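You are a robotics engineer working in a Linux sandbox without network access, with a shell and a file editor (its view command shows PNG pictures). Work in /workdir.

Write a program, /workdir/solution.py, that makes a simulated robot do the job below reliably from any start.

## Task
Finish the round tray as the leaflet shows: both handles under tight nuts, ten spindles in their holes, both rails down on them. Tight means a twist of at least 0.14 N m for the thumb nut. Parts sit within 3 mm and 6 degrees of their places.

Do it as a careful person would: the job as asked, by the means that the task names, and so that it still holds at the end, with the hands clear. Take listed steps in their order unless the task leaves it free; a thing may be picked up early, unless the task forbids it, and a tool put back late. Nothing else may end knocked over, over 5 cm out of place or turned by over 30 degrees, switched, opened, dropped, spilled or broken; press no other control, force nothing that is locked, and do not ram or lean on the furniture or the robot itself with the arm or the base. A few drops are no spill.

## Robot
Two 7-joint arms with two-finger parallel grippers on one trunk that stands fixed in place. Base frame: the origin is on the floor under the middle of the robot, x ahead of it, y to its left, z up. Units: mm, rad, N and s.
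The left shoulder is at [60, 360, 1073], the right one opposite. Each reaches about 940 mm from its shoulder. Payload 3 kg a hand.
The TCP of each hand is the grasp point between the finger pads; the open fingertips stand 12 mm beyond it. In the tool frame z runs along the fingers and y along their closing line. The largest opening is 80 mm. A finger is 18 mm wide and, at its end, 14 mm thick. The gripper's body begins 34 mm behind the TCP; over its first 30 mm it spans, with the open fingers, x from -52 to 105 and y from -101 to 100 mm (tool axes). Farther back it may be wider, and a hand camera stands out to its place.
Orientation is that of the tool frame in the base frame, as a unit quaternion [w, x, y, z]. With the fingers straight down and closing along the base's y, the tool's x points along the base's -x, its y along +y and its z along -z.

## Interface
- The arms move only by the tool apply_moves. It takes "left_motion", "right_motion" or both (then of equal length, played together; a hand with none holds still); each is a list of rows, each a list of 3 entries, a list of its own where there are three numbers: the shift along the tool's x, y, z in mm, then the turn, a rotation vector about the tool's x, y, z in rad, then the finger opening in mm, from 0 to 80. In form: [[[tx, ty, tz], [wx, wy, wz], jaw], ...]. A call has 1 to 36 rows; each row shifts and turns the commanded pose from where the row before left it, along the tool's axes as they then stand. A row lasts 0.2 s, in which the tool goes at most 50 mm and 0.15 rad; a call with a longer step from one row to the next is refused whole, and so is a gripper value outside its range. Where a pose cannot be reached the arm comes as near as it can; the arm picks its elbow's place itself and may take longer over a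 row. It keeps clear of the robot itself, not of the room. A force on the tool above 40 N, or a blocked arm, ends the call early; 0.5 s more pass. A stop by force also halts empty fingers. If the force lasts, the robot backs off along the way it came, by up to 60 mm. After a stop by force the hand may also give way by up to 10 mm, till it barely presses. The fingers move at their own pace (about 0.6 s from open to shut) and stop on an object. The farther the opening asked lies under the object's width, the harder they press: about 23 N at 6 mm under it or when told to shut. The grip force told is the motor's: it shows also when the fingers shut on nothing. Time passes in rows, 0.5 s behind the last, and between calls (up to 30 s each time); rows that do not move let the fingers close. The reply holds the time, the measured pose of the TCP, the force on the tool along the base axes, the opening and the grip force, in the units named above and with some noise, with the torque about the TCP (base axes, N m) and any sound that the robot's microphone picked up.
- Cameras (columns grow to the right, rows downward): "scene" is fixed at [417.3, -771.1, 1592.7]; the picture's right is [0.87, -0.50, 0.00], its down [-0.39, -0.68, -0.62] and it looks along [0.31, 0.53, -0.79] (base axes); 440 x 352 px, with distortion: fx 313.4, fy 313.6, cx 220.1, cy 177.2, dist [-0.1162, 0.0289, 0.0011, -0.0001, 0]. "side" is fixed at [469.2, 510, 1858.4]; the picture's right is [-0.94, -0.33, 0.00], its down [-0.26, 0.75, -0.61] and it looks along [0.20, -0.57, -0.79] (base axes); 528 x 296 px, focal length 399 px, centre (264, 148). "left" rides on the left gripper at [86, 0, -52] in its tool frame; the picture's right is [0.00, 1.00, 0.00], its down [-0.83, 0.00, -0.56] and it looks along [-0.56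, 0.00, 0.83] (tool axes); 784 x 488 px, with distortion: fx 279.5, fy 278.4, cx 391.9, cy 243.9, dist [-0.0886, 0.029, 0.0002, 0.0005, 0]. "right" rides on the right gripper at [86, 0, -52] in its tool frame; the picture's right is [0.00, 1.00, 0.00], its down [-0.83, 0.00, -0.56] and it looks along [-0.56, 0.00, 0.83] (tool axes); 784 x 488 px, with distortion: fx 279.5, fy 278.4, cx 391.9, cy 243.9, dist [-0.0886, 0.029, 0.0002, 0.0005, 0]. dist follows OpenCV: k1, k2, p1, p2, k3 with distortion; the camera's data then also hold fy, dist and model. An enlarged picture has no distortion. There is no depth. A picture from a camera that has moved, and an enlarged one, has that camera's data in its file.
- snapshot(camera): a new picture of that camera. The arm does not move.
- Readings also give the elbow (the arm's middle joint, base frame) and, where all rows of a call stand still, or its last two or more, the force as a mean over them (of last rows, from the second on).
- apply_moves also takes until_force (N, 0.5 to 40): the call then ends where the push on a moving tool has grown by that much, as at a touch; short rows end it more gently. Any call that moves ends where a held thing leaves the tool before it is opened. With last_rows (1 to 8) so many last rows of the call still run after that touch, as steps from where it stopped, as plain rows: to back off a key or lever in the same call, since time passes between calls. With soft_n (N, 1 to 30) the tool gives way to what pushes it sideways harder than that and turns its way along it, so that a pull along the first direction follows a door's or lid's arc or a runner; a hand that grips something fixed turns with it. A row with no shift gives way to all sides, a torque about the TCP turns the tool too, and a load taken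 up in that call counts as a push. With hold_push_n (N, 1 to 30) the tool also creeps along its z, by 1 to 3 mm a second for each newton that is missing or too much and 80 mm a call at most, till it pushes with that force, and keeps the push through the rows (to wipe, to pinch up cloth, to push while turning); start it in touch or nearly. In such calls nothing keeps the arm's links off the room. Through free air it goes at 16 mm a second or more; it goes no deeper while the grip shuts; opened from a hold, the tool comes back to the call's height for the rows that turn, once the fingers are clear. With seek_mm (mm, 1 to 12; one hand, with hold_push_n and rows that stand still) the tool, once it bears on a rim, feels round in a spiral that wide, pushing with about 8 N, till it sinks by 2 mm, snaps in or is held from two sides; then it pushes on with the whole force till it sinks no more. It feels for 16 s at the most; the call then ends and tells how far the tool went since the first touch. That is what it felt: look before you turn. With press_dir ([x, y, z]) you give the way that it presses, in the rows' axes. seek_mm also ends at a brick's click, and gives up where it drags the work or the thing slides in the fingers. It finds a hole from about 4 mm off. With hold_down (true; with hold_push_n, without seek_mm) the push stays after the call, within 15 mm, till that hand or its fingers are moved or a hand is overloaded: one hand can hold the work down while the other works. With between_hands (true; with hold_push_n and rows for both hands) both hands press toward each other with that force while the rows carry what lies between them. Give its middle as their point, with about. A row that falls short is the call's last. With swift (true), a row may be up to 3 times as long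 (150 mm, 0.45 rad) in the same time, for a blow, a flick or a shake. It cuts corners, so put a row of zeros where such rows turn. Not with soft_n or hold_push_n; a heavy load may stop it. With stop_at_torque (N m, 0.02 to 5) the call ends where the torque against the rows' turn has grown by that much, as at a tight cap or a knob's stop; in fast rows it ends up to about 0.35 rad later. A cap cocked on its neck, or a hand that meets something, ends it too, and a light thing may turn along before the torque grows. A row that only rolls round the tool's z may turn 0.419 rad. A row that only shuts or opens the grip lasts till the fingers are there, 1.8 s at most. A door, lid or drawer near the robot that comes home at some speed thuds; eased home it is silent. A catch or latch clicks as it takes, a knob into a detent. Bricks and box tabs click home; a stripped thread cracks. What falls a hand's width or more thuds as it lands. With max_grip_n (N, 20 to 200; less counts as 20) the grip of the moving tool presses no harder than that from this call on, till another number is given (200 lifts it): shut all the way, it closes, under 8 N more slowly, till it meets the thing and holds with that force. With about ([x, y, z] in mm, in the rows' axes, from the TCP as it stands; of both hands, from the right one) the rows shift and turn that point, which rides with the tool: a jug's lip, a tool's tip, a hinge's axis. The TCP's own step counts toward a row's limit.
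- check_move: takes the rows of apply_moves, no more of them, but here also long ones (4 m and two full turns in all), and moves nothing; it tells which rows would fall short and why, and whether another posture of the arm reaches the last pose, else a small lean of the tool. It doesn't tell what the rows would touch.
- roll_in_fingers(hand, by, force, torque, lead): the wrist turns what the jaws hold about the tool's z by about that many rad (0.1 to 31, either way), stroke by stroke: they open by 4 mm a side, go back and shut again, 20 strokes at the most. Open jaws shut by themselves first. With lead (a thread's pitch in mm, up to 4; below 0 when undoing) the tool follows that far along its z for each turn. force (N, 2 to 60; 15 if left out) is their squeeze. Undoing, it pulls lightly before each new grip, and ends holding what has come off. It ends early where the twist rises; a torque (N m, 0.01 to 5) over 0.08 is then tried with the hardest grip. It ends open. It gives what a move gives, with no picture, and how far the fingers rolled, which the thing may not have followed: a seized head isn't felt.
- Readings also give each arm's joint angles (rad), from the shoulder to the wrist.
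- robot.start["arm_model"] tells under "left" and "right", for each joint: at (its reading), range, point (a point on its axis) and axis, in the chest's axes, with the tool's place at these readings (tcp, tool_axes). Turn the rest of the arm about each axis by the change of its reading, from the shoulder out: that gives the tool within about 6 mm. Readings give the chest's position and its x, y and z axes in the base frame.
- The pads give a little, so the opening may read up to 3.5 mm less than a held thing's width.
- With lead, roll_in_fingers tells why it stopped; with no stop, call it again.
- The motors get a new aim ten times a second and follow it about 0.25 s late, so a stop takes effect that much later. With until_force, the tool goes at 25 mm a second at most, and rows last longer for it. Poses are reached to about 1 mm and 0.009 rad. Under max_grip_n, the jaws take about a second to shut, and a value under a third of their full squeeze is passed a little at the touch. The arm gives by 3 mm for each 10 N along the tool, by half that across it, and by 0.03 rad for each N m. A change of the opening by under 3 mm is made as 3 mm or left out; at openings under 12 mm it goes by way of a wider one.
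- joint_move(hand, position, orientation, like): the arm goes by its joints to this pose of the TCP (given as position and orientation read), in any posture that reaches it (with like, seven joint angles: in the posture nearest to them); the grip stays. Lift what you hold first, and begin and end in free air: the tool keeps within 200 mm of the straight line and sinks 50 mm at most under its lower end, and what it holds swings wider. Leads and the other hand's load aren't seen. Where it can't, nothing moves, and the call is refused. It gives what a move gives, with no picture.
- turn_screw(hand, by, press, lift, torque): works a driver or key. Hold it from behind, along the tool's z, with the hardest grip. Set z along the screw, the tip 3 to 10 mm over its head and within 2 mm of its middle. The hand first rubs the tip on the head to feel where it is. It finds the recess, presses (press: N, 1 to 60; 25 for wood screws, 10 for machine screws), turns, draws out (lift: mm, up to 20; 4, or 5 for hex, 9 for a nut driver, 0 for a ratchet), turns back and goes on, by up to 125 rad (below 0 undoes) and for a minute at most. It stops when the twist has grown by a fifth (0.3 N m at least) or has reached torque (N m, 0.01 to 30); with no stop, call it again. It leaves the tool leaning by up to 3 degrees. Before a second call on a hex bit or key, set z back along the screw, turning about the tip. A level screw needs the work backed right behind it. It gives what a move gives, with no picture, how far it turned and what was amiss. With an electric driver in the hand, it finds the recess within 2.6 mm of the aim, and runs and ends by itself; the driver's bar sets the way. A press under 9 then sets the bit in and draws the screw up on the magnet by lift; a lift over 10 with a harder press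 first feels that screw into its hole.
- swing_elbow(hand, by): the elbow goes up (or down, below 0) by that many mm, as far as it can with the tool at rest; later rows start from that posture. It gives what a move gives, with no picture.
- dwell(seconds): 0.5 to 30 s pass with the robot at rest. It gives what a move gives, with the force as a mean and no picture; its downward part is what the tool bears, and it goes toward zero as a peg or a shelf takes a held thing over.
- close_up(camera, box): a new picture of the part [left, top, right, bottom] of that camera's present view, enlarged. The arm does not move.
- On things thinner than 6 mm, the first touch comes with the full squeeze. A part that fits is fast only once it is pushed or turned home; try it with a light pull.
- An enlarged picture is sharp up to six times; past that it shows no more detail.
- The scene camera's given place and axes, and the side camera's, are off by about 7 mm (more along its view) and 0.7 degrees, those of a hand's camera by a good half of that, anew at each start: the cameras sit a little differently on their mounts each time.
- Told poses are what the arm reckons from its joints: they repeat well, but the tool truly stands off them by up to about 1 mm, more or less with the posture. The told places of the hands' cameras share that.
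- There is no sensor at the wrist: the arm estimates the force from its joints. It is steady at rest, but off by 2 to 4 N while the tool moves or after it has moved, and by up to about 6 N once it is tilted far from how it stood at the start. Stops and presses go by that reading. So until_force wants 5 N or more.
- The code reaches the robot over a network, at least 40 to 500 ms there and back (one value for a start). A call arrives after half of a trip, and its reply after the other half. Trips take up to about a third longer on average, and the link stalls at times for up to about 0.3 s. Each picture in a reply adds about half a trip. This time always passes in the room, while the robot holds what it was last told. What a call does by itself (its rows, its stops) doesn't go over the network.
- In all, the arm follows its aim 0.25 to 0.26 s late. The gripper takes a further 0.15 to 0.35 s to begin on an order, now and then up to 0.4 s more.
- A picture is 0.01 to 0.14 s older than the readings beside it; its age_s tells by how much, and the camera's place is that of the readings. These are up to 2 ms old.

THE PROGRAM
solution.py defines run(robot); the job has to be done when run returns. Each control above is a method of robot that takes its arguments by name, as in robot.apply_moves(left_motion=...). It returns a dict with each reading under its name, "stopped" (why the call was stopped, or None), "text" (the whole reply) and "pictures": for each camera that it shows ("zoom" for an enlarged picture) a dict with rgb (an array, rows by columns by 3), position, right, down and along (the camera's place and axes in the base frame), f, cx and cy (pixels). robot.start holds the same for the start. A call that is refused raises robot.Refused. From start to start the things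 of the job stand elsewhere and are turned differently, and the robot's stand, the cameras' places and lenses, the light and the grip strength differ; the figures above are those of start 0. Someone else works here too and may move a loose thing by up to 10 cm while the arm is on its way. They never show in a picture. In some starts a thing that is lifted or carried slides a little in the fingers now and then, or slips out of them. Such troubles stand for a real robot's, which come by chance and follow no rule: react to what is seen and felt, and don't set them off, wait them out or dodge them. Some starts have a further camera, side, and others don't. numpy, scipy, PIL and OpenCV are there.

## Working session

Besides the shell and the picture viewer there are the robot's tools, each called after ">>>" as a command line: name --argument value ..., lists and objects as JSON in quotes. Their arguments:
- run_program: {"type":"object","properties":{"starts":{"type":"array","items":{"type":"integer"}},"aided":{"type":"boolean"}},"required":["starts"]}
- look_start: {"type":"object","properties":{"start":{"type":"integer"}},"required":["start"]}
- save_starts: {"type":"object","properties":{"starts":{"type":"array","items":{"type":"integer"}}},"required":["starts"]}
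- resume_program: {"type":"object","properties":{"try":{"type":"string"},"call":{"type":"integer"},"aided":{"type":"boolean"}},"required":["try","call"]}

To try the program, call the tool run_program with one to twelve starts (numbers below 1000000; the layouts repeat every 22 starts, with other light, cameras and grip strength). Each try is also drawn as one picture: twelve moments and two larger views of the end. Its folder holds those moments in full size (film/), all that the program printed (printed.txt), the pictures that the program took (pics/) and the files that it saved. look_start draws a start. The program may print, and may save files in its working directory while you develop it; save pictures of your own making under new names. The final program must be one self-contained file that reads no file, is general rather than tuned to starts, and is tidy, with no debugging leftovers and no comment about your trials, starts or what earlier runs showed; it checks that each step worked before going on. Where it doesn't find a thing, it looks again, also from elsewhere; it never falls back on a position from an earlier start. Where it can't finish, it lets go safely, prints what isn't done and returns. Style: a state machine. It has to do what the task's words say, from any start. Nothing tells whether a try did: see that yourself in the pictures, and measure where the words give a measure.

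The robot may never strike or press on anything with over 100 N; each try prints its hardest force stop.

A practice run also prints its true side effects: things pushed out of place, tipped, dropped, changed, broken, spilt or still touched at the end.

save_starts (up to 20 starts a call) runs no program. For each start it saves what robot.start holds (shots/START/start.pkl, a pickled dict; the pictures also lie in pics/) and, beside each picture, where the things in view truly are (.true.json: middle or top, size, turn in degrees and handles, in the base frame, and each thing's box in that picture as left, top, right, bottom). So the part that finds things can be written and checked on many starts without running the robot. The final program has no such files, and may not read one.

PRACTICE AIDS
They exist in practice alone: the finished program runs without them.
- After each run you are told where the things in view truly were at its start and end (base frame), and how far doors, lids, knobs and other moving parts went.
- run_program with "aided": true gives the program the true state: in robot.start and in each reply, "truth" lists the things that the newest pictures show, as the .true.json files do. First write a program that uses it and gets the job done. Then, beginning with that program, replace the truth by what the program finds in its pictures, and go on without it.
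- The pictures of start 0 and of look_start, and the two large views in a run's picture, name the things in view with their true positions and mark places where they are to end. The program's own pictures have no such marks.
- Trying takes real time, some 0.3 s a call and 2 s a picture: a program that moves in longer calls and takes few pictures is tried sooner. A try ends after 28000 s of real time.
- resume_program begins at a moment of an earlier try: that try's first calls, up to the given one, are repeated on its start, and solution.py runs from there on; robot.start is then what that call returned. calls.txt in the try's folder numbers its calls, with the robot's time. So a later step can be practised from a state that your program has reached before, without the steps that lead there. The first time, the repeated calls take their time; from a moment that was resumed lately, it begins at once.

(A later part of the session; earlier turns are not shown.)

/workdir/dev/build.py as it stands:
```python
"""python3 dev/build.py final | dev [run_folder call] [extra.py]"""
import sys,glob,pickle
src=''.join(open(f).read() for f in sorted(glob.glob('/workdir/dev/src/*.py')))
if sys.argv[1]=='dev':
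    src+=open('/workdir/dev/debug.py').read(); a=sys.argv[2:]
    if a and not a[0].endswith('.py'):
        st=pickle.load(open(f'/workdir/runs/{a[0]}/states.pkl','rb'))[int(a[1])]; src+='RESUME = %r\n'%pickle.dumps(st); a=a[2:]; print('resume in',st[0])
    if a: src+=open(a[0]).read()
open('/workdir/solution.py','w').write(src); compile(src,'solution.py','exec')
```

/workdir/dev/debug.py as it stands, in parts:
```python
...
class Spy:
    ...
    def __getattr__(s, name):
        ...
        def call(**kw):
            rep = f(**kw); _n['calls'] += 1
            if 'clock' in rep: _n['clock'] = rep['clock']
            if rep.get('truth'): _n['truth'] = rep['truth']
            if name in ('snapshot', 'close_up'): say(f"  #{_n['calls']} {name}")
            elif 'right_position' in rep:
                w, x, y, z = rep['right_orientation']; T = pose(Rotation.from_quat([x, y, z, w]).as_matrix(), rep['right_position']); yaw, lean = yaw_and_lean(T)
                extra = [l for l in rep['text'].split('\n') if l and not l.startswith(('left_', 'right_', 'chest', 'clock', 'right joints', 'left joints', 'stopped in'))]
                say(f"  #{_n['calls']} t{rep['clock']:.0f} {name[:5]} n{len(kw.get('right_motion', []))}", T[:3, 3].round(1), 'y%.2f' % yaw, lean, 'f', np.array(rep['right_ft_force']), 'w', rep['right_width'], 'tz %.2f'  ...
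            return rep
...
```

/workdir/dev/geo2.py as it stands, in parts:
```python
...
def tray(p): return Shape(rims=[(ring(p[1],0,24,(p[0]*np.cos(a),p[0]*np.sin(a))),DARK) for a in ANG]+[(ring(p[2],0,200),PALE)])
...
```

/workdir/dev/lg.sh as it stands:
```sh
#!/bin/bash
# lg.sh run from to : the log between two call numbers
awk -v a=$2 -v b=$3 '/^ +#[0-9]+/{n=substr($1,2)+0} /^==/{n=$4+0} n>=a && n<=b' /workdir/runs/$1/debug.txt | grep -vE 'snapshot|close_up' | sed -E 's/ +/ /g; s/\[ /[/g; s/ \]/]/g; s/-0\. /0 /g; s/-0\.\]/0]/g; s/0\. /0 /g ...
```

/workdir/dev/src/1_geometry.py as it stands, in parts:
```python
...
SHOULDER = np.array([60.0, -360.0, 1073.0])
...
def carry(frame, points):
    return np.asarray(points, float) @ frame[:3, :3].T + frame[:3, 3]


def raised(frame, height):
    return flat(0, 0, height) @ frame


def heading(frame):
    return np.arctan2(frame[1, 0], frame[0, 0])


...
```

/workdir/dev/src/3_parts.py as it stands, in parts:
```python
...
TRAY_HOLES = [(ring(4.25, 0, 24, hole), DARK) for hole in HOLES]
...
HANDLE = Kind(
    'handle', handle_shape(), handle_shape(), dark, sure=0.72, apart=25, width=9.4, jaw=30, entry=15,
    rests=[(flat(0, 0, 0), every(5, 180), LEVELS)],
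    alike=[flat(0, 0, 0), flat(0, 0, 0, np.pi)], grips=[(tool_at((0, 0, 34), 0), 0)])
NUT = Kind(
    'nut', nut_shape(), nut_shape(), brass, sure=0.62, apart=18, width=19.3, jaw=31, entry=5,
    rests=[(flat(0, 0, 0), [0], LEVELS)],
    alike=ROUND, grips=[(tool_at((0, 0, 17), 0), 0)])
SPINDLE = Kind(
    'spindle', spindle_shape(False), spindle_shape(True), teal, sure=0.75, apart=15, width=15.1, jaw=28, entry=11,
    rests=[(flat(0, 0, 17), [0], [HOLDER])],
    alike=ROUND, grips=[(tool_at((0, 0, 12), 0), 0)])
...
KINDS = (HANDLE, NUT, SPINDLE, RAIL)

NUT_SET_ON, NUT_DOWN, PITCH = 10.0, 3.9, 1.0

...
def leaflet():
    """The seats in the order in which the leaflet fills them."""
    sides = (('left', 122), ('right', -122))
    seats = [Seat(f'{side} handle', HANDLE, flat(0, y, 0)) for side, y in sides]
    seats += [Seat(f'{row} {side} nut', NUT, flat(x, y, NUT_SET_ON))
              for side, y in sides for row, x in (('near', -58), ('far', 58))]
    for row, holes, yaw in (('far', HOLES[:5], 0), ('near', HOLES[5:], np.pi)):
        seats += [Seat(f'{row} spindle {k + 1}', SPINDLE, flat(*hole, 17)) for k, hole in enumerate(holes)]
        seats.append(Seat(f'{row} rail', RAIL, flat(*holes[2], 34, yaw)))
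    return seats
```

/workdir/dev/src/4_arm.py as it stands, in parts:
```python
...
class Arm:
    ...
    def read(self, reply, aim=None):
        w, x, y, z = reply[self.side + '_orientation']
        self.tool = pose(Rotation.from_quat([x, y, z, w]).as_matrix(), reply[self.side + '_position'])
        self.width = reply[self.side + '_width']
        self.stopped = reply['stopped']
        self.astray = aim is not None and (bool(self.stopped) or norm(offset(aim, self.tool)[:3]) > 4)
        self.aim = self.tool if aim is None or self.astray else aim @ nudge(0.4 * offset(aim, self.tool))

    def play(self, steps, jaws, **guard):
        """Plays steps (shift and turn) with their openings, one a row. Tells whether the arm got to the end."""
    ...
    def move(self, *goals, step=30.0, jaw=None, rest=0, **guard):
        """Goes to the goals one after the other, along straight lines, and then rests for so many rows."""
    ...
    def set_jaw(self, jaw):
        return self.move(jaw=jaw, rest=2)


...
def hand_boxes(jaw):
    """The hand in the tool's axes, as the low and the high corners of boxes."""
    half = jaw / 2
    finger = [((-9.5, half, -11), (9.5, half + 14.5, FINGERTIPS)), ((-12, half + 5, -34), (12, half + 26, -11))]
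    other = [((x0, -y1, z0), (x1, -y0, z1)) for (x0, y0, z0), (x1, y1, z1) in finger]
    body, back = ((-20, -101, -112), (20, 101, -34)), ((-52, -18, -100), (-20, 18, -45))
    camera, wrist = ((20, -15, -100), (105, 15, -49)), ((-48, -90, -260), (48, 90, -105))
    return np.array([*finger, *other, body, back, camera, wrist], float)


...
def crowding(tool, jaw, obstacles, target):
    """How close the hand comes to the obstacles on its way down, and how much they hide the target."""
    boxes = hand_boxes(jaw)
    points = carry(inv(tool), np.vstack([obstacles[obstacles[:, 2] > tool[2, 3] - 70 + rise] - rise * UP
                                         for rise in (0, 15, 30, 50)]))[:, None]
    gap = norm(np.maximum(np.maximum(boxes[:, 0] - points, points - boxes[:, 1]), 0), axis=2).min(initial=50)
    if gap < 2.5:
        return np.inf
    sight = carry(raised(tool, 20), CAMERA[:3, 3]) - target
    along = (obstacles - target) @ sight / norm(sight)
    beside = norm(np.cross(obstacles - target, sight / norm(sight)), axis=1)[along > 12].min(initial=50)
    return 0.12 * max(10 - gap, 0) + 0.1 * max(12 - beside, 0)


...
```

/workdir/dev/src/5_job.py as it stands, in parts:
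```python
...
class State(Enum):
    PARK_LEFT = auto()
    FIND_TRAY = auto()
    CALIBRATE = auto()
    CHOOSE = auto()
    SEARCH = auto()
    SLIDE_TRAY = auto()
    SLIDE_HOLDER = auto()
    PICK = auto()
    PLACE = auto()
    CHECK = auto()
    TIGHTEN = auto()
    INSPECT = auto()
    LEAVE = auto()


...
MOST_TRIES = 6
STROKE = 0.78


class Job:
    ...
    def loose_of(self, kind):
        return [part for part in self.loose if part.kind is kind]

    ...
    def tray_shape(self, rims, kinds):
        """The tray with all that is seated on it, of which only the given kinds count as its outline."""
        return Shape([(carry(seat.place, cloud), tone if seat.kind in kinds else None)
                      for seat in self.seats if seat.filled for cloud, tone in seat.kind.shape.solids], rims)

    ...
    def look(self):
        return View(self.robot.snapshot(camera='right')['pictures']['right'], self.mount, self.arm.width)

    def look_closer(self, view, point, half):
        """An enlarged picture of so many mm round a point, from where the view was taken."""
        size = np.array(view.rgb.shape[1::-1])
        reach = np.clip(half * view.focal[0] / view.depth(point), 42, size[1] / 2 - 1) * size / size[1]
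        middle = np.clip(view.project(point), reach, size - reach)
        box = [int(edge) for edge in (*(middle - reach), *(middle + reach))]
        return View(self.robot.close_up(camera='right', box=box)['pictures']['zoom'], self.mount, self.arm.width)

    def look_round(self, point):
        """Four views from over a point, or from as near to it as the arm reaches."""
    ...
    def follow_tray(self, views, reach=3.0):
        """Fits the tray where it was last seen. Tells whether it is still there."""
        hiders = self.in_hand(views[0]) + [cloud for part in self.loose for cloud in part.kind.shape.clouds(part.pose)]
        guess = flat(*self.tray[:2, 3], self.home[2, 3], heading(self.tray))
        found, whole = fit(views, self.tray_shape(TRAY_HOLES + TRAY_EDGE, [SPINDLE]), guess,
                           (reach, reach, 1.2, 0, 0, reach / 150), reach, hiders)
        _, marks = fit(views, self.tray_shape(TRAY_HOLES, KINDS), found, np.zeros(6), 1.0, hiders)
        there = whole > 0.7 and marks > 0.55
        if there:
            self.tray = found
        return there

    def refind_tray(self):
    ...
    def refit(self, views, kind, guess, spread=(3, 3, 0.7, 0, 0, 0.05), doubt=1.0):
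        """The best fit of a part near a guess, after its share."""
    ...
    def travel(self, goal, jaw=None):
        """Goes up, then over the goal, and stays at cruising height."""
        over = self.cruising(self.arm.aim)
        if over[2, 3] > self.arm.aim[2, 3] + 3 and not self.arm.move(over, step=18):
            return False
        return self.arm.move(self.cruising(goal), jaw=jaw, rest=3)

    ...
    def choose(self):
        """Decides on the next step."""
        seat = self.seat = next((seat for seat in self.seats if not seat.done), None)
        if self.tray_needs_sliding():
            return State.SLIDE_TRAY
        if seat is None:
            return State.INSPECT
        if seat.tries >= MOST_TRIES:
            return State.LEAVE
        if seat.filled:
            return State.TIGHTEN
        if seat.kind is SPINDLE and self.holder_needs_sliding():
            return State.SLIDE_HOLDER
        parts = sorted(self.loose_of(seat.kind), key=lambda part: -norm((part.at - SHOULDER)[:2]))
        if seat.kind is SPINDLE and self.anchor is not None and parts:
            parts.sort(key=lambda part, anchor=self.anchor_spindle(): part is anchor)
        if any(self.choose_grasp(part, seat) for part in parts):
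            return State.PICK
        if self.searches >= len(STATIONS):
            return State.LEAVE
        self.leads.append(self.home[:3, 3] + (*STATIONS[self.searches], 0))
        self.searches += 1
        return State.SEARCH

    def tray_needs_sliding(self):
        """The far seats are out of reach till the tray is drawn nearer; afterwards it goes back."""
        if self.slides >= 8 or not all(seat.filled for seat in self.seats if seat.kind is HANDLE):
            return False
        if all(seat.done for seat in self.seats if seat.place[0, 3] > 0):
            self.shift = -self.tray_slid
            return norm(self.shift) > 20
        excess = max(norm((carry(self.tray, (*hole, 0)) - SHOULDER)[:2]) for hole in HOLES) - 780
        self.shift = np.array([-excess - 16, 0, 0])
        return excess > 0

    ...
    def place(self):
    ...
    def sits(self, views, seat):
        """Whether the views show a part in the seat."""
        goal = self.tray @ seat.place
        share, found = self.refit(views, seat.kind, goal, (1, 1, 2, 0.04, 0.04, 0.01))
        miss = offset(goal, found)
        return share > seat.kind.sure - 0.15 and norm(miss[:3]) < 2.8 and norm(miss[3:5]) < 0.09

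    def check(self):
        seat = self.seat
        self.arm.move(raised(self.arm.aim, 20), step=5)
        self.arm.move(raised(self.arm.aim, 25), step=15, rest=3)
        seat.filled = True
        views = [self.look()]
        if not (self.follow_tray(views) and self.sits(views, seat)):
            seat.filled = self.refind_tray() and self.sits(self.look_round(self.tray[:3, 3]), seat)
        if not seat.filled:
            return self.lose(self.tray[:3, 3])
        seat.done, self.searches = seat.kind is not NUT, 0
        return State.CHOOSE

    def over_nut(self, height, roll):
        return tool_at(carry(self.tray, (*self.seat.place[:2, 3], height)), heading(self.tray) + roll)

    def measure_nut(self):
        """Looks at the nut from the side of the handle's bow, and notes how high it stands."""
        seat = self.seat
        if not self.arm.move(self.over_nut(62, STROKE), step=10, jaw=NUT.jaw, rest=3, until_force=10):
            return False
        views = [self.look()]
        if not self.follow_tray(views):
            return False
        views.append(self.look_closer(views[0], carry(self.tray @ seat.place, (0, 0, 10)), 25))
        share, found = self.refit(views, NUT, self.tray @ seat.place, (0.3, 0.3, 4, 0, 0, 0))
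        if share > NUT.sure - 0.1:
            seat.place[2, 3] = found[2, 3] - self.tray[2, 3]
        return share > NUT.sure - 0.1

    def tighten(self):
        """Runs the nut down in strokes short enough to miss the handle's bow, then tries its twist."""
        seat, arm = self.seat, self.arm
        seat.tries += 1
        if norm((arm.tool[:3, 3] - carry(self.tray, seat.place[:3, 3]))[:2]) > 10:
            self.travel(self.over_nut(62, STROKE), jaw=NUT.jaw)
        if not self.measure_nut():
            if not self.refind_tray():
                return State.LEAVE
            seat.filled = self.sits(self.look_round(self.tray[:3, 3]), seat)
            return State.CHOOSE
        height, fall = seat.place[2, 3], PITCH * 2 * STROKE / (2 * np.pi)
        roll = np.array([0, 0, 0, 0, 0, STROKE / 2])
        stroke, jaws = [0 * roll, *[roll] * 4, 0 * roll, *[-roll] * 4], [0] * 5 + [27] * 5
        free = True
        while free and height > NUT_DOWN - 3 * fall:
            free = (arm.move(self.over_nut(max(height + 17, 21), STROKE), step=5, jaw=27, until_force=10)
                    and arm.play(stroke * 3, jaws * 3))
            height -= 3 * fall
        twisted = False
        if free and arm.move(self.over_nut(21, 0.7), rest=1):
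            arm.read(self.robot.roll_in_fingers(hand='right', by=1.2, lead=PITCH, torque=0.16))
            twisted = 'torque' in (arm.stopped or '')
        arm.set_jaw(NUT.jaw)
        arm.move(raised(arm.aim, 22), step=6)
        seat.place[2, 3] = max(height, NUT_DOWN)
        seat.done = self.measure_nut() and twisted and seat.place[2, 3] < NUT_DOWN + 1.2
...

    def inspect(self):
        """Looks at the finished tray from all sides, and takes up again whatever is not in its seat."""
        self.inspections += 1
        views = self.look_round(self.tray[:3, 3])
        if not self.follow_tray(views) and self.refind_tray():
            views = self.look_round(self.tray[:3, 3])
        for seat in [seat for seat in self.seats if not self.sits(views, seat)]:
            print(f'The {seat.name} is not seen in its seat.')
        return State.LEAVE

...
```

```bash
cd /workdir && dev/lg.sh 025_start0 251 496 140 | grep -E "TIGHTEN|roll_|STOP|fit nut v2|fit tray v[14] r[37]|n30" | awk '/n30/{printf "%s ", $NF; next} {print}' | cut -c1-170 | head -60
```

```text
 fit tray v1 r3.0 1.00 [673.5 -244.2 758.8] d [-0.2 0.2 -0.3 0 0 0]
== TIGHTEN call 251 t621 cpu32 far left nut try1
 fit tray v1 r3.0 0.91 [674.1 -244.2 759.2] d [0.5 0 0 0 0 0]
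 fit nut v2 r4.0 0.87 [748.8 -131.6 769.7] d [-0.3 0.3 0.5 0 0 0]
26.8 27.2 27.2 27.0 26.8 27.2 27.0 27.2 26.6 26.8  #276 t745 roll_ n0 [748.5 -132.1 780.5] y-0.65 [0 0] f [0.5 -1.3 1.5] w 30.4 ['fingers rolled: 1.204', 'strokes: 2']
 fit tray v1 r3.0 0.89 [673.7 -244.5 759.2] d [-0.3 -0.3 0.1 0 0 0]
== TIGHTEN call 280 t751 cpu33 far left nut try2
 fit tray v1 r3.0 0.89 [673.8 -244.5 759.2] d [-0.3 -0.3 0 0 0 0]
 fit tray v4 r7.0 1.00 [674. -244.4 759.1] d [0 -0.2 0 0 0 0.7]
 fit tray v4 r3.0 1.00 [674. -244.4 759.1] d [0 0 0 0 0 0]
== TIGHTEN call 299 t790 cpu35 far left nut try3
 fit tray v1 r3.0 0.91 [673.5 -244.7 759.1] d [-0.6 -0.3 -0.1 0 0 0]
 fit nut v2 r4.0 0.94 [748.2 -132.1 763.6] d [-0.3 0.3 0.6 0 0 0]
26.8 26.8  #309 t840 roll_ n0 [748.3 -132.6 780.3] y-0.14 [0 0] f [0.7 -1.7 1.4] w 31.0 STOP the twist at the wrist rose to the torque asked for ['fin
 fit tray v1 r3.0 0.91 [673.5 -244.5 759.2] d [0 0.2 0.1 0 0 -0.2]
 fit nut v2 r4.0 0.95 [748.7 -132.2 763.7] d [-0.3 0.2 0.5 0 0 0]
 fit tray v1 r3.0 0.98 [673.5 -245. 760] d [0.6 0.3 0.8 0 0 0]
== TIGHTEN call 340 t895 cpu38 near right nut try1
 fit tray v1 r3.0 0.99 [673.3 -245. 759.9] d [-0.2 0 0.8 0 0 0]
 fit nut v2 r4.0 0.97 [597.8 -356.9 769.9] d [-0.3 0.2 0 0 0 0]
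26.6 26.8 26.6 26.6 26.8 26.5 27.5 26.6 26.8 26.8  #365 t1023 roll_ n0 [597.7 -357.9 780.8] y-0.79 [0 0] f [0.5 -2.4 0.7] w 30.4 ['fingers rolled: 1.204', 'strokes: 3']
 fit tray v1 r3.0 0.99 [673.6 -245.9 759.7] d [0.3 -0.9 0.6 0 0 -0.6]
 fit nut v2 r4.0 0.96 [597. -357. 763.5] d [-0.3 0.4 -0.2 0 0 0]
== TIGHTEN call 370 t1029 cpu38 near right nut try2
 fit tray v1 r3.0 0.98 [673.9 -246.2 759.7] d [0.3 -0.3 0.5 0 0 0]
 fit nut v2 r4.0 0.95 [597.2 -357.2 763.5] d [-0.3 0.4 0.1 0 0 0]
27.0  #377 t1059 roll_ n0 [597.1 -357.9 781.] y0.33 [0 0] f [1.2 -2. 2.6] w 31.0 STOP the twist at the wrist rose to the torque asked for ['finge
 fit tray v1 r3.0 0.99 [673.6 -246.5 759.8] d [-0.3 -0.3 0.6 0 0 0.1]
 fit nut v2 r4.0 0.96 [597. -357.6 763.5] d [-0.3 0.4 -0.2 0 0 0]
 #389 t1081 n8 [658.7 -29.6 752.4] y0.52 [0.02 -0.02] f [0.2 -2. 1.] w 31.0 STOP row 7 : the force on the tool changed by as much as was ask
 fit tray v4 r3.0 1.00 [674. -246. 758.9] d [0.4 0.5 -0.2 0 0 -0.1]
 #404 t1120 n7 [657.7 -30 755.3] y0.53 [0.01 -0.01] f [-1.2 0.4 2.7] w 30.8 STOP row 5 : the force on the tool changed by as much as was ask
 fit tray v4 r3.0 0.99 [673.9 -246.1 758.9] d [-0.1 -0.1 -0.3 0 0 0]
 #419 t1160 n7 [659. -31.1 755.5] y0.52 [0.01 -0.01] f [-0.2 -1.2 2.3] w 30.6 STOP row 5 : the force on the tool changed by as much as was a
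 fit tray v4 r3.0 1.00 [673.9 -246.7 758.8] d [-0.1 -0.7 -0.4 0 0 -0.1]
 fit tray v4 r3.0 0.98 [673.8 -247.4 758.9] d [-0.1 -0.7 -0.3 0 0 0]
 #459 t1254 n8 [707.7 -378.8 787.] y2.72 [-0.02 0.01] f [0.7 -1.1 2.] w 18.7 STOP row 8 : the force on the tool changed by as much as was as
 fit tray v1 r3.0 0.96 [672.1 -250.1 759.6] d [0.2 0.2 0.4 0 0 0]
== TIGHTEN call 466 t1261 cpu60 far right nut try5
 fit tray v1 r3.0 0.97 [671.8 -250.1 759.8] d [-0.3 0.1 0.6 0 0 -0.1]
 fit nut v2 r4.0 0.92 [709.3 -379.8 769.8] d [-0.2 -0.1 0 0 0 0]
27.4 27.2 27.2 27.2 26.8 26.8 26.8 26.8 26.8 26.6  #491 t1392 roll_ n0 [709.5 -380.4 780.9] y-0.64 [0 0] f [0.2 -1.3 1.9] w 31.0 ['fingers rolled: 1.204', 'strokes: 2']
 fit tray v1 r3.0 0.97 [671.6 -249.3 760.2] d [-0.2 0.7 1. 0 0 -0.8]
 fit nut v2 r4.0 0.93 [707.3 -379.6 764.1] d [-0.1 -0.1 0 0 0 0]
```

```bash
cd /workdir && cat > dev/ed.py <<'EOF'
class Ed:
    def __init__(s,name): s.p='/workdir/dev/'+name; s.s=open(s.p).read()
    def rep(s,a,b):
        assert s.s.count(a)==1,(s.s.count(a),a); s.s=s.s.replace(a,b)
    def between(s,a,b,new):
        i=s.s.index(a); j=s.s.index(b,i+1) if b else len(s.s); s.s=s.s[:i]+new+s.s[j:]
    def __enter__(s): return s
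    def __exit__(s,t,*a):
        if t is None: open(s.p,'w').write(s.s)
EOF
python3 - <<'EOF'
exec(open('/workdir/dev/ed.py').read())
with Ed('src/5_job.py') as e:
    e.rep("    TIGHTEN = auto()\n","    RUN_DOWN = auto()\n    TIGHTEN = auto()\n")
    e.rep("STROKE = 0.78\n","STROKE = 0.72\nFALL = PITCH * STROKE / np.pi\n")
    e.rep("self.tray_shape(TRAY_HOLES, KINDS)","self.tray_shape(TRAY_HOLES, [SPINDLE])")
    e.rep("            return State.TIGHTEN\n        if seat.kind is SPINDLE","            return State.RUN_DOWN\n        if seat.kind is SPINDLE")
    e.rep("parts = sorted(self.loose_of(seat.kind), key=lambda part: -norm((part.at - SHOULDER)[:2]))",
          "parts = sorted(self.loose_of(seat.kind), key=lambda part: norm((part.at - SHOULDER)[:2]),\n                       reverse=seat.kind is SPINDLE)")
    e.rep("if self.slides >= 8 or not all(seat.filled for seat in self.seats if seat.kind is HANDLE):","if self.slides >= 8 or not all(seat.done for seat in self.seats[:4]):")
    e.rep("        seat.done, self.searches = seat.kind is not NUT, 0\n","        seat.done, seat.tries, self.searches = seat.kind is not NUT, 0, 0\n")
    e.between("    def measure_nut(self):","    def inspect(self):",'''    def measure_nut(self):
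        """Looks at the nut from over it, and notes how high it stands. Tells whether it was seen."""
        seat, arm = self.seat, self.arm
        over = self.over_nut(62, STROKE)
        if norm((arm.tool - over)[:2, 3]) > 10:
            self.travel(over, jaw=NUT.jaw)
        elif arm.tool[2, 3] < over[2, 3] - 20:
            arm.move(raised(arm.aim, 22), step=8)
        if not arm.move(over, step=10, jaw=NUT.jaw, rest=3, until_force=10):
            return False
        views = [self.look()]
        if not self.follow_tray(views):
            return False
        views.append(self.look_closer(views[0], carry(self.tray @ seat.place, (0, 0, 10)), 25))
        share, found = self.refit(views, NUT, self.tray @ seat.place, (0.3, 0.3, 4, 0, 0, 0))
        if share > NUT.sure - 0.1:
            seat.place[2, 3] = found[2, 3] - self.tray[2, 3]
        return share > NUT.sure - 0.1

    def straddle_nut(self):
        """Sets the open fingers round the nut, at the start of a stroke. Tells whether the tray is as expected."""
        goal = self.over_nut(max(self.seat.place[2, 3] + 17, 21), STROKE)
        return self.arm.move(goal, step=5, jaw=27, rest=2, until_force=10) and self.follow_tray([self.look()])

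    def run_down(self):
        """Spins the nut till it is nearly home, in strokes short enough to miss the handle's bow."""
        seat = self.seat
        seat.tries += 1
        if not self.measure_nut():
            if not self.refind_tray():
                return State.LEAVE
            seat.filled = self.sits(self.look_round(self.tray[:3, 3]), seat)
            return State.CHOOSE
        strokes = int((seat.place[2, 3] - NUT_DOWN - 0.5) / FALL)
        if strokes < 2:
            return State.TIGHTEN
        roll = np.array([0, 0, 0, 0, 0, STROKE / 2])
        stroke, jaws = [0 * roll, *[roll] * 4, 0 * roll, *[-roll] * 4], [0] * 5 + [27] * 5
        for count in map(len, np.array_split(range(strokes), -(-strokes // 3))):
            if not (self.straddle_nut() and self.arm.play(stroke * count, jaws * count)):
                break
            seat.place[2, 3] -= count * FALL
        return State.CHOOSE

    def tighten(self):
        """Turns the nut home till its twist is felt, and then on with the hardest grip."""
        seat, arm = self.seat, self.arm
        for _ in range(7):
            if not self.straddle_nut():
                return State.CHOOSE
            arm.read(self.robot.roll_in_fingers(hand='right', by=2 * STROKE, lead=PITCH, torque=NUT_TWIST))
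            arm.jaw, seat.place[2, 3] = NUT.jaw, max(seat.place[2, 3] - FALL, NUT_DOWN)
            if 'torque' in (arm.stopped or ''):
                break
        wrung = self.wring() and self.wring()
        seat.done = wrung and self.measure_nut() and seat.place[2, 3] < NUT_DOWN + 0.8
        return State.CHOOSE

    def wring(self):
        """Turns the nut in short steps till the fingers slide over it or the tray begins to turn along."""
        arm = self.arm
        if not (self.straddle_nut() and arm.set_jaw(0) and abs(arm.width - NUT.width) < 2):
            arm.set_jaw(NUT.jaw)
            return False
        before = heading(self.tray)
        for _ in range(4):
            if not (arm.play([np.array([0, 0, 0, 0, 0, 0.22])], [0]) and self.follow_tray([self.look()], 4.0)
                    and abs(heading(self.tray) - before) < 0.04):
                break
        arm.set_jaw(NUT.jaw)
        return True

''')
with Ed('src/3_parts.py') as e:
    e.rep("NUT_SET_ON, NUT_DOWN, PITCH = 10.0, 3.9, 1.0","NUT_SET_ON, NUT_DOWN, PITCH, NUT_TWIST = 10.0, 4.0, 1.0, 0.145")
    e.rep("""              for side, y in sides for row, x in (('near', -58), ('far', 58))]""","""              for row, x in (('near', -58), ('far', 58)) for side, y in sides]""")
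with Ed('src/4_arm.py') as e:
    e.rep("((-20, -101, -112), (20, 101, -34))","((-20, -105, -112), (20, 105, -34))")
    e.rep("    return 0.12 * max(10 - gap, 0) +","    return 0.025 * max(11 - gap, 0) ** 2 +")
with Ed('debug.py') as e:
    e.rep("'w', rep['right_width'], 'tz %.2f' % rep['right_ft_torque'][2],","'w', rep['right_width'], ('g%.0f' % rep['right_grip_force']) if rep['right_grip_force'] > 5 else '',")
EOF
python3 /tmp/t5.py 1 | cut -c1-150; python3 dev/build.py dev
```

```text
1 [ 1.22 -5.92 -0.34  0.   -0.    0.05] [-2.78  2.08 -0.34  0.   -0.    0.05]
  16.1s nnnnssssssssss
  23.8s nnnnsssssssssshhrr
left handle 0.0s [ 734. -610.  763.] [ 0.13  0.   -0.  ] 639 -> [ 765. -144.  793.] [ 3.14 -0.   -0.  ] 653
right handle 0.0s [ 739. -655.  763.] [ 0.13  0.   -0.  ] 661 -> [ 765. -388.  793.] [-0. -0. -0.] 622
Traceback (most recent call last):
  File "/tmp/t5.py", line 17, in <module>
    if seat.name=='near left nut': J.tray_needs_sliding(); J.tray=flat(*J.shift+[10,0,0])@J.tray; print(J.shift)
                                                                        ~~~~~~~^~~~~~~~~
TypeError: unsupported operand type(s) for +: 'NoneType' and 'list'
```

```bash
cd /workdir && sed -i "s/seat.name=='near left nut'/seat.name=='far left nut'/" /tmp/t5.py && python3 /tmp/t5.py 1 | cut -c1-150 | tail -20
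```

```text
left handle 0.0s [ 734. -610.  763.] [ 0.13  0.   -0.  ] 639 -> [ 765. -144.  793.] [ 3.14 -0.   -0.  ] 653
right handle 0.0s [ 739. -655.  763.] [ 0.13  0.   -0.  ] 661 -> [ 765. -388.  793.] [-0. -0. -0.] 622
near left nut 0.5s [652. -41. 746.] [ 3.14  0.   -0.  ] 597 -> [ 707. -144.  786.] [ 0.26 -0.   -0.  ] 599
near right nut 0.5s [652.   9. 746.] [3.14 0.   0.  ] 621 -> [ 707. -388.  786.] [ 0.26 -0.   -0.  ] 565
[-88.95   0.     0.  ]
far left nut 0.5s [652.  59. 746.] [3.14 0.   0.  ] 648 -> [ 744. -144.  786.] [ 2.88 -0.   -0.  ] 634
far right nut 0.4s [652. 109. 746.] [3.4 0.  0. ] 678 -> [ 744. -388.  786.] [ 2.88 -0.   -0.  ] 602
tow [-112.31    0.      0.  ] [760.09  33.92 757.8 ] True (np.float64(1.0480105134824595), array([0.09, 0.16]))
far spindle 1 0.5s [758.  99. 770.] [3.67 0.26 0.15] 702 -> [ 795. -358.  788.] [ 1.57 -0.   -0.3 ] 656
far spindle 2 0.2s [757.  34. 770.] [0.52 0.1  0.06] 697 -> [ 820. -315.  788.] [1.57 0.   0.12] 677
far spindle 3 0.1s [703.  99. 770.] [0.79 0.04 0.04] 697 -> [ 829. -266.  788.] [1.57 0.   0.06] 690
far spindle 4 0.0s [758. -31. 770.] [ 2.09 -0.   -0.  ] 690 -> [ 820. -217.  788.] [ 1.57 -0.   -0.  ] 690
far spindle 5 0.0s [703.  34. 770.] [ 2.09  0.   -0.  ] 673 -> [ 795. -174.  788.] [ 1.83 -0.   -0.  ] 675
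far rail 0.1s [ 767. -487.  744.] [2.92 0.   0.  ] 642 -> [ 820. -315.  809.] [ 1.22 -0.   -0.  ] 676
near spindle 1 0.0s [648.  99. 770.] [2.09 0.   0.  ] 665 -> [ 655. -174.  788.] [ 1.83 -0.   -0.  ] 541
near spindle 2 0.0s [703. -31. 770.] [ 2.09 -0.   -0.  ] 641 -> [ 630. -217.  788.] [ 1.83 -0.   -0.  ] 506
near spindle 3 0.0s [593.  99. 770.] [ 2.09 -0.   -0.  ] 623 -> [ 622. -266.  788.] [ 1.57 -0.   -0.  ] 488
near spindle 4 0.0s [648. -31. 770.] [ 2.1  0.  -0. ] 593 -> [ 630. -315.  788.] [ 1.57 -0.   -0.  ] 490
near spindle 5 0.0s [648.  34. 770.] [2.1 0.  0. ] 627 -> [ 655. -358.  788.] [ 1.57 -0.   -0.  ] 513
near rail 0.0s [ 724. -537.  744.] [ 0.13 -0.    0.  ] 611 -> [ 622. -266.  809.] [ 1.57 -0.   -0.  ] 485
```

>>> run_program --starts '[0,2,3,4,5,6]'

```text
start 0: the program ran to its end; ended at 1811 s after 836 calls; force stops 0; side effects: none; picture: runs/029_start0/film.png
truly, at the start (base frame, mm): rose tray board middle [757.0, -256.0, 747.0], turned -87.0 degrees; spindle middle [872.0, 112.0, 758.0], turned -89.0 degrees; spindle middle [874.0, 47.0, 758.0], turned -89.0 degrees; spindle middle [875.0, -18.0, 758.0], turned -89.0 degrees; spindle middle [817.0, 111.0, 758.0], turned -89.0 degrees; spindle middle [819.0, 46.0, 758.0], turned -89.0 degrees; spindle middle [820.0, -19.0, 758.0], turned -89.0 degrees; spindle middle [762.0, 109.0, 758.0], turned -89.0 degrees; spindle middle [764.0, 44.0, 758.0], turned -89.0 degrees; spindle middle [765.0, -21.0, 758.0], turned -89.0 degrees; spindle middle [707.0, 108.0, 758.0], turned -89.0 degrees; curved rail middle [760.0, -493.0, 736.0], turned 4.0 degrees; bow handle middle [767.0, -600.0, 748.0], turned -86.0 degrees; curved rail middle [764.0, -545.0, 736.0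], turned 4.0 degrees; bow handle middle [770.0, -645.0, 748.0], turned -86.0 degrees; thumb nut middle [654.0, 117.0, 739.0], turned 1.0 degrees
truly, at the end (base frame, mm): rose tray board middle [733.0, -261.0, 747.0], turned -87.0 degrees; spindle middle [847.0, -347.0, 777.0], turned 154.0 degrees; spindle middle [869.0, -303.0, 777.0], turned -26.0 degrees; spindle middle [864.0, -205.0, 777.0], turned -107.0 degrees; spindle middle [875.0, -253.0, 777.0], turned -38.0 degrees; spindle middle [837.0, -163.0, 777.0], turned -102.0 degrees; spindle middle [596.0, -220.0, 777.0], turned -99.0 degrees; spindle middle [619.0, -175.0, 777.0], turned -86.0 degrees; spindle middle [653.0, 24.0, 749.0], turned -176.0 degrees; spindle middle [640.0, -21.0, 758.0], turned -105.0 degrees; spindle middle [590.0, -269.0, 777.0], turned -132.0 degrees; curved rail middle [857.0, -254.0, 801.0], turned -87.0 degrees; bow handle middle [726.0, -139.0, 779.0], turned 92.0 degrees; curved rail middle [764.0, -545.0, 736.0], turned 4.0 degrees; bow handle middle [740.0, -382.0, 779.0], turned -87.0 degrees; thumb nut middle [797.0, -380.0, 773.0], turned -35.0 degrees
Not done: near spindle 3, near spindle 4, near spindle 5, near rail.

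start 2: the program ran to its end; ended at 1172 s after 574 calls; force stops 0; side effects: none; picture: runs/029_start2/film.png
truly, at the start (base frame, mm): rose tray board middle [752.0, -269.0, 747.0], turned -91.0 degrees; spindle middle [870.0, 105.0, 758.0], turned -92.0 degrees; spindle middle [867.0, 40.0, 758.0], turned -92.0 degrees; spindle middle [865.0, -25.0, 758.0], turned -92.0 degrees; spindle middle [815.0, 107.0, 758.0], turned -92.0 degrees; spindle middle [812.0, 42.0, 758.0], turned -92.0 degrees; spindle middle [810.0, -23.0, 758.0], turned -92.0 degrees; spindle middle [760.0, 110.0, 758.0], turned -92.0 degrees; spindle middle [757.0, 45.0, 758.0], turned -92.0 degrees; spindle middle [755.0, -20.0, 758.0], turned -92.0 degrees; spindle middle [705.0, 112.0, 758.0], turned -92.0 degrees; curved rail middle [720.0, -509.0, 736.0], turned -1.0 degrees; bow handle middle [719.0, -617.0, 748.0], turned -91.0 degrees; curved rail middle [719.0, -561.0, 736.0], turned -1.0 degrees; bow handle middle [718.0, -662.0, 748.0], turned -91.0 degrees; thumb nut middle [653.0, 124.0, 739.0], turned -2.0 degrees
truly, at the end (base frame, mm): rose tray board middle [680.0, -270.0, 747.0], turned -91.0 degrees; spindle middle [734.0, 88.0, 749.0], turned 123.0 degrees; spindle middle [752.0, 41.0, 758.0], turned -93.0 degrees; spindle middle [749.0, -24.0, 758.0], turned -92.0 degrees; spindle middle [700.0, 107.0, 758.0], turned -97.0 degrees; spindle middle [697.0, 43.0, 758.0], turned -93.0 degrees; spindle middle [694.0, -22.0, 758.0], turned -92.0 degrees; spindle middle [645.0, 110.0, 758.0], turned -93.0 degrees; spindle middle [641.0, 45.0, 758.0], turned -92.0 degrees; spindle middle [640.0, -19.0, 758.0], turned -92.0 degrees; spindle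 middle [590.0, 112.0, 758.0], turned -93.0 degrees; curved rail middle [720.0, -509.0, 736.0], turned -1.0 degrees; bow handle middle [683.0, -149.0, 779.0], turned 89.0 degrees; curved rail middle [719.0, -561.0, 736.0], turned -1.0 degrees; bow handle middle [678.0, -391.0, 779.0], turned -91.0 degrees; thumb nut middle [736.0, -393.0, 773.0], turned -47.0 degrees
Not done: far spindle 1, far spindle 2, far spindle 3, far spindle 4, far spindle 5, far rail, near spindle 1, near spindle 2, near spindle 3, near spindle 4, near spindle 5, near rail.

start 3: the program ran to its end; ended at 1718 s after 871 calls; force stops 0; side effects: none; picture: runs/029_start3/film.png
truly, at the start (base frame, mm): rose tray board middle [772.0, -266.0, 747.0], turned -93.0 degrees; spindle middle [870.0, 100.0, 758.0], turned -90.0 degrees; spindle middle [870.0, 35.0, 758.0], turned -90.0 degrees; spindle middle [870.0, -30.0, 758.0], turned -90.0 degrees; spindle middle [815.0, 100.0, 758.0], turned -90.0 degrees; spindle middle [815.0, 35.0, 758.0], turned -90.0 degrees; spindle middle [815.0, -30.0, 758.0], turned -90.0 degrees; spindle middle [760.0, 100.0, 758.0], turned -90.0 degrees; spindle middle [760.0, 35.0, 758.0], turned -90.0 degrees; spindle middle [760.0, -30.0, 758.0], turned -90.0 degrees; spindle middle [705.0, 100.0, 758.0], turned -90.0 degrees; curved rail middle [773.0, -496.0, 736.0], turned 2.0 degrees; bow handle middle [777.0, -603.0, 748.0], turned -88.0 degrees; curved rail middle [775.0, -548.0, 736.0], turned 2.0 degrees; bow handle middle [778.0, -648.0, 748.0], turned -88.0 degrees; thumb nut middle [652.0, 110.0, 739.0], turned 0.0 degrees
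truly, at the end (base frame, mm): rose tray board middle [759.0, -262.0, 747.0], turned -95.0 degrees; spindle middle [860.0, -362.0, 777.0], turned 144.0 degrees; spindle middle [888.0, -322.0, 777.0], turned -35.0 degrees; spindle middle [897.0, -224.0, 777.0], turned -110.0 degrees; spindle middle [901.0, -273.0, 777.0], turned -50.0 degrees; spindle middle [875.0, -179.0, 777.0], turned -110.0 degrees; spindle middle [629.0, -203.0, 777.0], turned -110.0 degrees; spindle middle [657.0, -162.0, 777.0], turned -110.0 degrees; spindle middle [642.0, -345.0, 777.0], turned -34.0 degrees; spindle middle [621.0, -300.0, 777.0], turned -125.0 degrees; spindle middle [616.0, -250.0, 777.0], turned -110.0 degrees; curved rail middle [882.0, -272.0, 801.0], turned -95.0 degrees; bow handle middle [769.0, -141.0, 779.0], turned 85.0 degrees; curved rail middle [634.0, -252.0, 801.0], turned 85.0 degrees; bow handle middle [749.0, -383.0, 779.0], turned -95.0 degrees; thumb nut middle [807.0, -388.0, 773.0], turned -46.0 degrees
The tray is finished.

start 4: the program ran to its end; ended at 1190 s after 548 calls; force stops 0; side effects: none; picture: runs/029_start4/film.png
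truly, at the start (base frame, mm): rose tray board middle [757.0, -264.0, 747.0], turned -95.0 degrees; spindle middle [870.0, 100.0, 758.0], turned -90.0 degrees; spindle middle [870.0, 35.0, 758.0], turned -90.0 degrees; spindle middle [870.0, -30.0, 758.0], turned -90.0 degrees; spindle middle [815.0, 100.0, 758.0], turned -90.0 degrees; spindle middle [815.0, 35.0, 758.0], turned -90.0 degrees; spindle middle [815.0, -30.0, 758.0], turned -90.0 degrees; spindle middle [760.0, 100.0, 758.0], turned -90.0 degrees; spindle middle [760.0, 35.0, 758.0], turned -90.0 degrees; spindle middle [760.0, -30.0, 758.0], turned -90.0 degrees; spindle middle [705.0, 100.0, 758.0], turned -90.0 degrees; curved rail middle [765.0, -497.0, 736.0], turned 0.0 degrees; bow handle middle [765.0, -605.0, 748.0], turned -90.0 degrees; curved rail middle [765.0, -549.0, 736.0], turned 0.0 degrees; bow handle middle [765.0, -650.0, 748.0], turned -90.0 degrees; thumb nut middle [652.0, 110.0, 739.0], turned 0.0 degrees
truly, at the end (base frame, mm): rose tray board middle [677.0, -270.0, 747.0], turned -99.0 degrees; spindle middle [759.0, 99.0, 758.0], turned -113.0 degrees; spindle middle [758.0, 34.0, 758.0], turned -91.0 degrees; spindle middle [757.0, -31.0, 758.0], turned -90.0 degrees; spindle middle [705.0, 99.0, 758.0], turned -92.0 degrees; spindle middle [702.0, 34.0, 758.0], turned -90.0 degrees; spindle middle [702.0, -30.0, 758.0], turned -91.0 degrees; spindle middle [650.0, 100.0, 758.0], turned -92.0 degrees; spindle middle [648.0, 36.0, 758.0], turned -91.0 degrees; spindle middle [647.0, -28.0, 758.0], turned -91.0 degrees; spindle middle [595.0, 102.0, 758.0], turned -92.0 degrees; curved rail middle [765.0, -497.0, 736.0], turned 0.0 degrees; bow handle middle [695.0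, -150.0, 779.0], turned 81.0 degrees; curved rail middle [765.0, -549.0, 736.0], turned 0.0 degrees; bow handle middle [659.0, -390.0, 779.0], turned -99.0 degrees; thumb nut middle [716.0, -399.0, 773.0], turned -61.0 degrees
Not done: far spindle 1, far spindle 2, far spindle 3, far spindle 4, far spindle 5, far rail, near spindle 1, near spindle 2, near spindle 3, near spindle 4, near spindle 5, near rail.

start 5: the program ran to its end; ended at 1266 s after 550 calls; force stops 0; side effects: none; picture: runs/029_start5/film.png
truly, at the start (base frame, mm): rose tray board middle [767.0, -246.0, 747.0], turned -91.0 degrees; spindle middle [870.0, 108.0, 758.0], turned -90.0 degrees; spindle middle [871.0, 43.0, 758.0], turned -90.0 degrees; spindle middle [871.0, -22.0, 758.0], turned -90.0 degrees; spindle middle [815.0, 107.0, 758.0], turned -90.0 degrees; spindle middle [816.0, 42.0, 758.0], turned -90.0 degrees; spindle middle [816.0, -23.0, 758.0], turned -90.0 degrees; spindle middle [760.0, 107.0, 758.0], turned -90.0 degrees; spindle middle [761.0, 42.0, 758.0], turned -90.0 degrees; spindle middle [761.0, -23.0, 758.0], turned -90.0 degrees; spindle middle [705.0, 107.0, 758.0], turned -90.0 degrees; curved rail middle [753.0, -507.0, 736.0], turned -12.0 degrees; bow handle middle [731.0, -613.0, 748.0], turned -102.0 degrees; curved rail middle [743.0, -558.0, 736.0], turned -12.0 degrees; bow handle middle [722.0, -657.0, 748.0], turned -102.0 degrees; thumb nut middle [652.0, 116.0, 739.0], turned 0.0 degrees
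truly, at the end (base frame, mm): rose tray board middle [680.0, -269.0, 747.0], turned -96.0 degrees; spindle middle [759.0, 106.0, 758.0], turned -91.0 degrees; spindle middle [758.0, 42.0, 758.0], turned -81.0 degrees; spindle middle [757.0, -22.0, 758.0], turned -91.0 degrees; spindle middle [704.0, 107.0, 758.0], turned -91.0 degrees; spindle middle [702.0, 43.0, 758.0], turned -76.0 degrees; spindle middle [702.0, -22.0, 758.0], turned -91.0 degrees; spindle middle [649.0, 108.0, 758.0], turned -91.0 degrees; spindle middle [1054.0, 5.0, 728.0], turned 162.0 degrees; spindle middle [647.0, -21.0, 758.0], turned -91.0 degrees; spindle middle [594.0, 110.0, 758.0], turned -91.0 degrees; curved rail middle [753.0, -507.0, 736.0], turned -12.0 degrees; bow handle middle [693.0, -149.0, 779.0], turned 84.0 degrees; curved rail middle [743.0, -558.0, 736.0], turned -12.0 degrees; bow handle middle [668.0, -390.0, 779.0], turned -95.0 degrees; thumb nut middle [725.0, -396.0, 773.0], turned -46.0 degrees
Not done: far spindle 1, far spindle 2, far spindle 3, far spindle 4, far spindle 5, far rail, near spindle 1, near spindle 2, near spindle 3, near spindle 4, near spindle 5, near rail.

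start 6: the program ran to its end; ended at 491 s after 240 calls; force stops 0; side effects: none; picture: runs/029_start6/film.png
truly, at the start (base frame, mm): rose tray board middle [747.0, -260.0, 747.0], turned -93.0 degrees; spindle middle [870.0, 100.0, 758.0], turned -90.0 degrees; spindle middle [870.0, 35.0, 758.0], turned -90.0 degrees; spindle middle [870.0, -30.0, 758.0], turned -90.0 degrees; spindle middle [815.0, 100.0, 758.0], turned -90.0 degrees; spindle middle [815.0, 35.0, 758.0], turned -90.0 degrees; spindle middle [815.0, -30.0, 758.0], turned -90.0 degrees; spindle middle [760.0, 100.0, 758.0], turned -90.0 degrees; spindle middle [760.0, 35.0, 758.0], turned -90.0 degrees; spindle middle [760.0, -30.0, 758.0], turned -90.0 degrees; spindle middle [705.0, 100.0, 758.0], turned -90.0 degrees; curved rail middle [776.0, -501.0, 736.0], turned -5.0 degrees; bow handle middle [767.0, -609.0, 748.0], turned -95.0 degrees; curved rail middle [771.0, -553.0, 736.0], turned -5.0 degrees; bow handle middle [763.0, -653.0, 748.0], turned -95.0 degrees; thumb nut middle [652.0, 110.0, 739.0], turned 0.0 degrees
truly, at the end (base frame, mm): rose tray board middle [742.0, -267.0, 747.0], turned -93.0 degrees; spindle middle [870.0, 100.0, 758.0], turned -90.0 degrees; spindle middle [870.0, 35.0, 758.0], turned -90.0 degrees; spindle middle [870.0, -30.0, 758.0], turned -90.0 degrees; spindle middle [815.0, 100.0, 758.0], turned -90.0 degrees; spindle middle [815.0, 35.0, 758.0], turned -90.0 degrees; spindle middle [815.0, -30.0, 758.0], turned -90.0 degrees; spindle middle [760.0, 100.0, 758.0], turned -90.0 degrees; spindle middle [760.0, 35.0, 758.0], turned -90.0 degrees; spindle middle [760.0, -30.0, 758.0], turned -90.0 degrees; spindle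 middle [705.0, 100.0, 758.0], turned -90.0 degrees; curved rail middle [776.0, -501.0, 736.0], turned -5.0 degrees; bow handle middle [748.0, -146.0, 779.0], turned 87.0 degrees; curved rail middle [771.0, -553.0, 736.0], turned -5.0 degrees; bow handle middle [737.0, -389.0, 779.0], turned -93.0 degrees; thumb nut middle [652.0, 110.0, 739.0], turned 0.0 degrees
Not done: near right nut, far left nut, far right nut, far spindle 1, far spindle 2, far spindle 3, far spindle 4, far spindle 5, far rail, near spindle 1, near spindle 2, near spindle 3, near spindle 4, near spindle 5, near rail.
```

```bash
cd /workdir; cat > dev/st.sh <<'EOF'
#!/bin/bash
# st.sh run : compact state sequence
grep '^==' /workdir/runs/$1/debug.txt | grep -v CHOOSE | awk '{n=$2; sub("SLIDE_","SL",n); sub("RUN_DOWN","RD",n); sub("TIGHTEN","TI",n); sub("SEARCH","SE",n); sub("CHECK","CK",n); sub("PLACE","PL",n); sub("PICK","PK",n); printf "%s%s ", n,$4}'; echo
EOF
chmod +x dev/st.sh; for s in 0 2 3 4 5 6; do echo -n "$s: "; dev/st.sh 029_start$s; done
```

```text
0: PARK_LEFT0 FIND_TRAY1 CALIBRATE5 SE19 PK35 PL43 CK53 PK56 PL65 CK75 PK78 PL87 CK102 RD105 RD132 TI136 PK176 SE181 PK190 PL198 CK216 RD219 RD246 TI250 SLTRAY289 PK310 PL318 CK337 RD340 RD370 TI374 PK405 PL414 CK435 RD438 RD465 TI469 SLHOLDER506 SE519 PK528 PL536 CK548 PK551 PL560 CK575 PK578 PL587 CK599 PK602 PL611 CK623 PK626 PL635 CK647 PK650 PL659 CK671 SLTRAY674 PK695 PL703 CK717 PK720 PL729 CK741 PK744 PL753 CK777 SE797 PK805 PL813 LEAVE829 
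2: PARK_LEFT0 FIND_TRAY1 CALIBRATE5 SE19 PK35 PL43 CK53 PK56 PL65 CK80 PK83 PL92 CK119 RD122 RD149 TI153 PK190 PL199 CK213 RD216 RD246 TI250 SLTRAY284 PK305 PL314 CK331 RD334 RD364 TI368 PK399 PL408 CK423 RD426 RD456 TI460 SLHOLDER494 SE507 PK516 PL524 LEAVE567 
3: PARK_LEFT0 FIND_TRAY1 CALIBRATE5 SE19 PK35 PL43 CK53 PK56 PL65 CK75 PK78 PL87 CK99 RD102 RD132 TI136 PK167 PL176 CK188 RD191 RD218 TI222 SLTRAY259 PK280 PL289 CK309 RD312 RD342 TI346 PK377 PL386 CK414 RD417 RD447 TI451 SLHOLDER482 SE495 PK504 PL512 CK525 PK528 PL537 CK552 PK555 PL564 CK577 PK580 PL589 CK604 PK607 PL616 CK628 PK631 PL640 CK657 SLTRAY660 PK681 PL689 CK701 PK704 PL713 CK725 PK728 PL737 CK749 PK752 PL761 CK773 SLHOLDER776 SE789 PK798 PL806 CK818 PK821 SE830 PK839 PL847 CK858 INSPECT861 LEAVE870 
4: PARK_LEFT0 FIND_TRAY1 CALIBRATE5 SE19 PK35 PL43 CK53 PK56 PL65 CK75 PK78 PL87 CK100 RD103 RD133 TI137 PK168 PL177 CK192 RD195 RD222 TI226 SLTRAY266 PK287 PL295 CK307 RD310 RD340 TI344 PK375 PL384 CK396 RD399 RD429 TI433 SLHOLDER467 SE480 PK489 PL498 LEAVE541 
5: PARK_LEFT0 FIND_TRAY1 CALIBRATE5 SE19 PK35 PL43 CK56 PK59 PL68 CK78 PK81 PL90 CK102 RD105 RD132 TI136 PK168 PL177 CK189 RD192 RD219 TI223 SLTRAY260 PK281 PL289 CK304 RD307 RD337 TI341 PK372 PL381 CK394 RD397 RD424 TI428 SLHOLDER468 SE481 PK490 PL498 LEAVE542 
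6: PARK_LEFT0 FIND_TRAY1 CALIBRATE5 SE19 PK35 PL43 CK55 PK58 PL67 CK80 PK83 PL92 CK114 RD117 RD147 TI151 PK178 PL187 LEAVE232 
```

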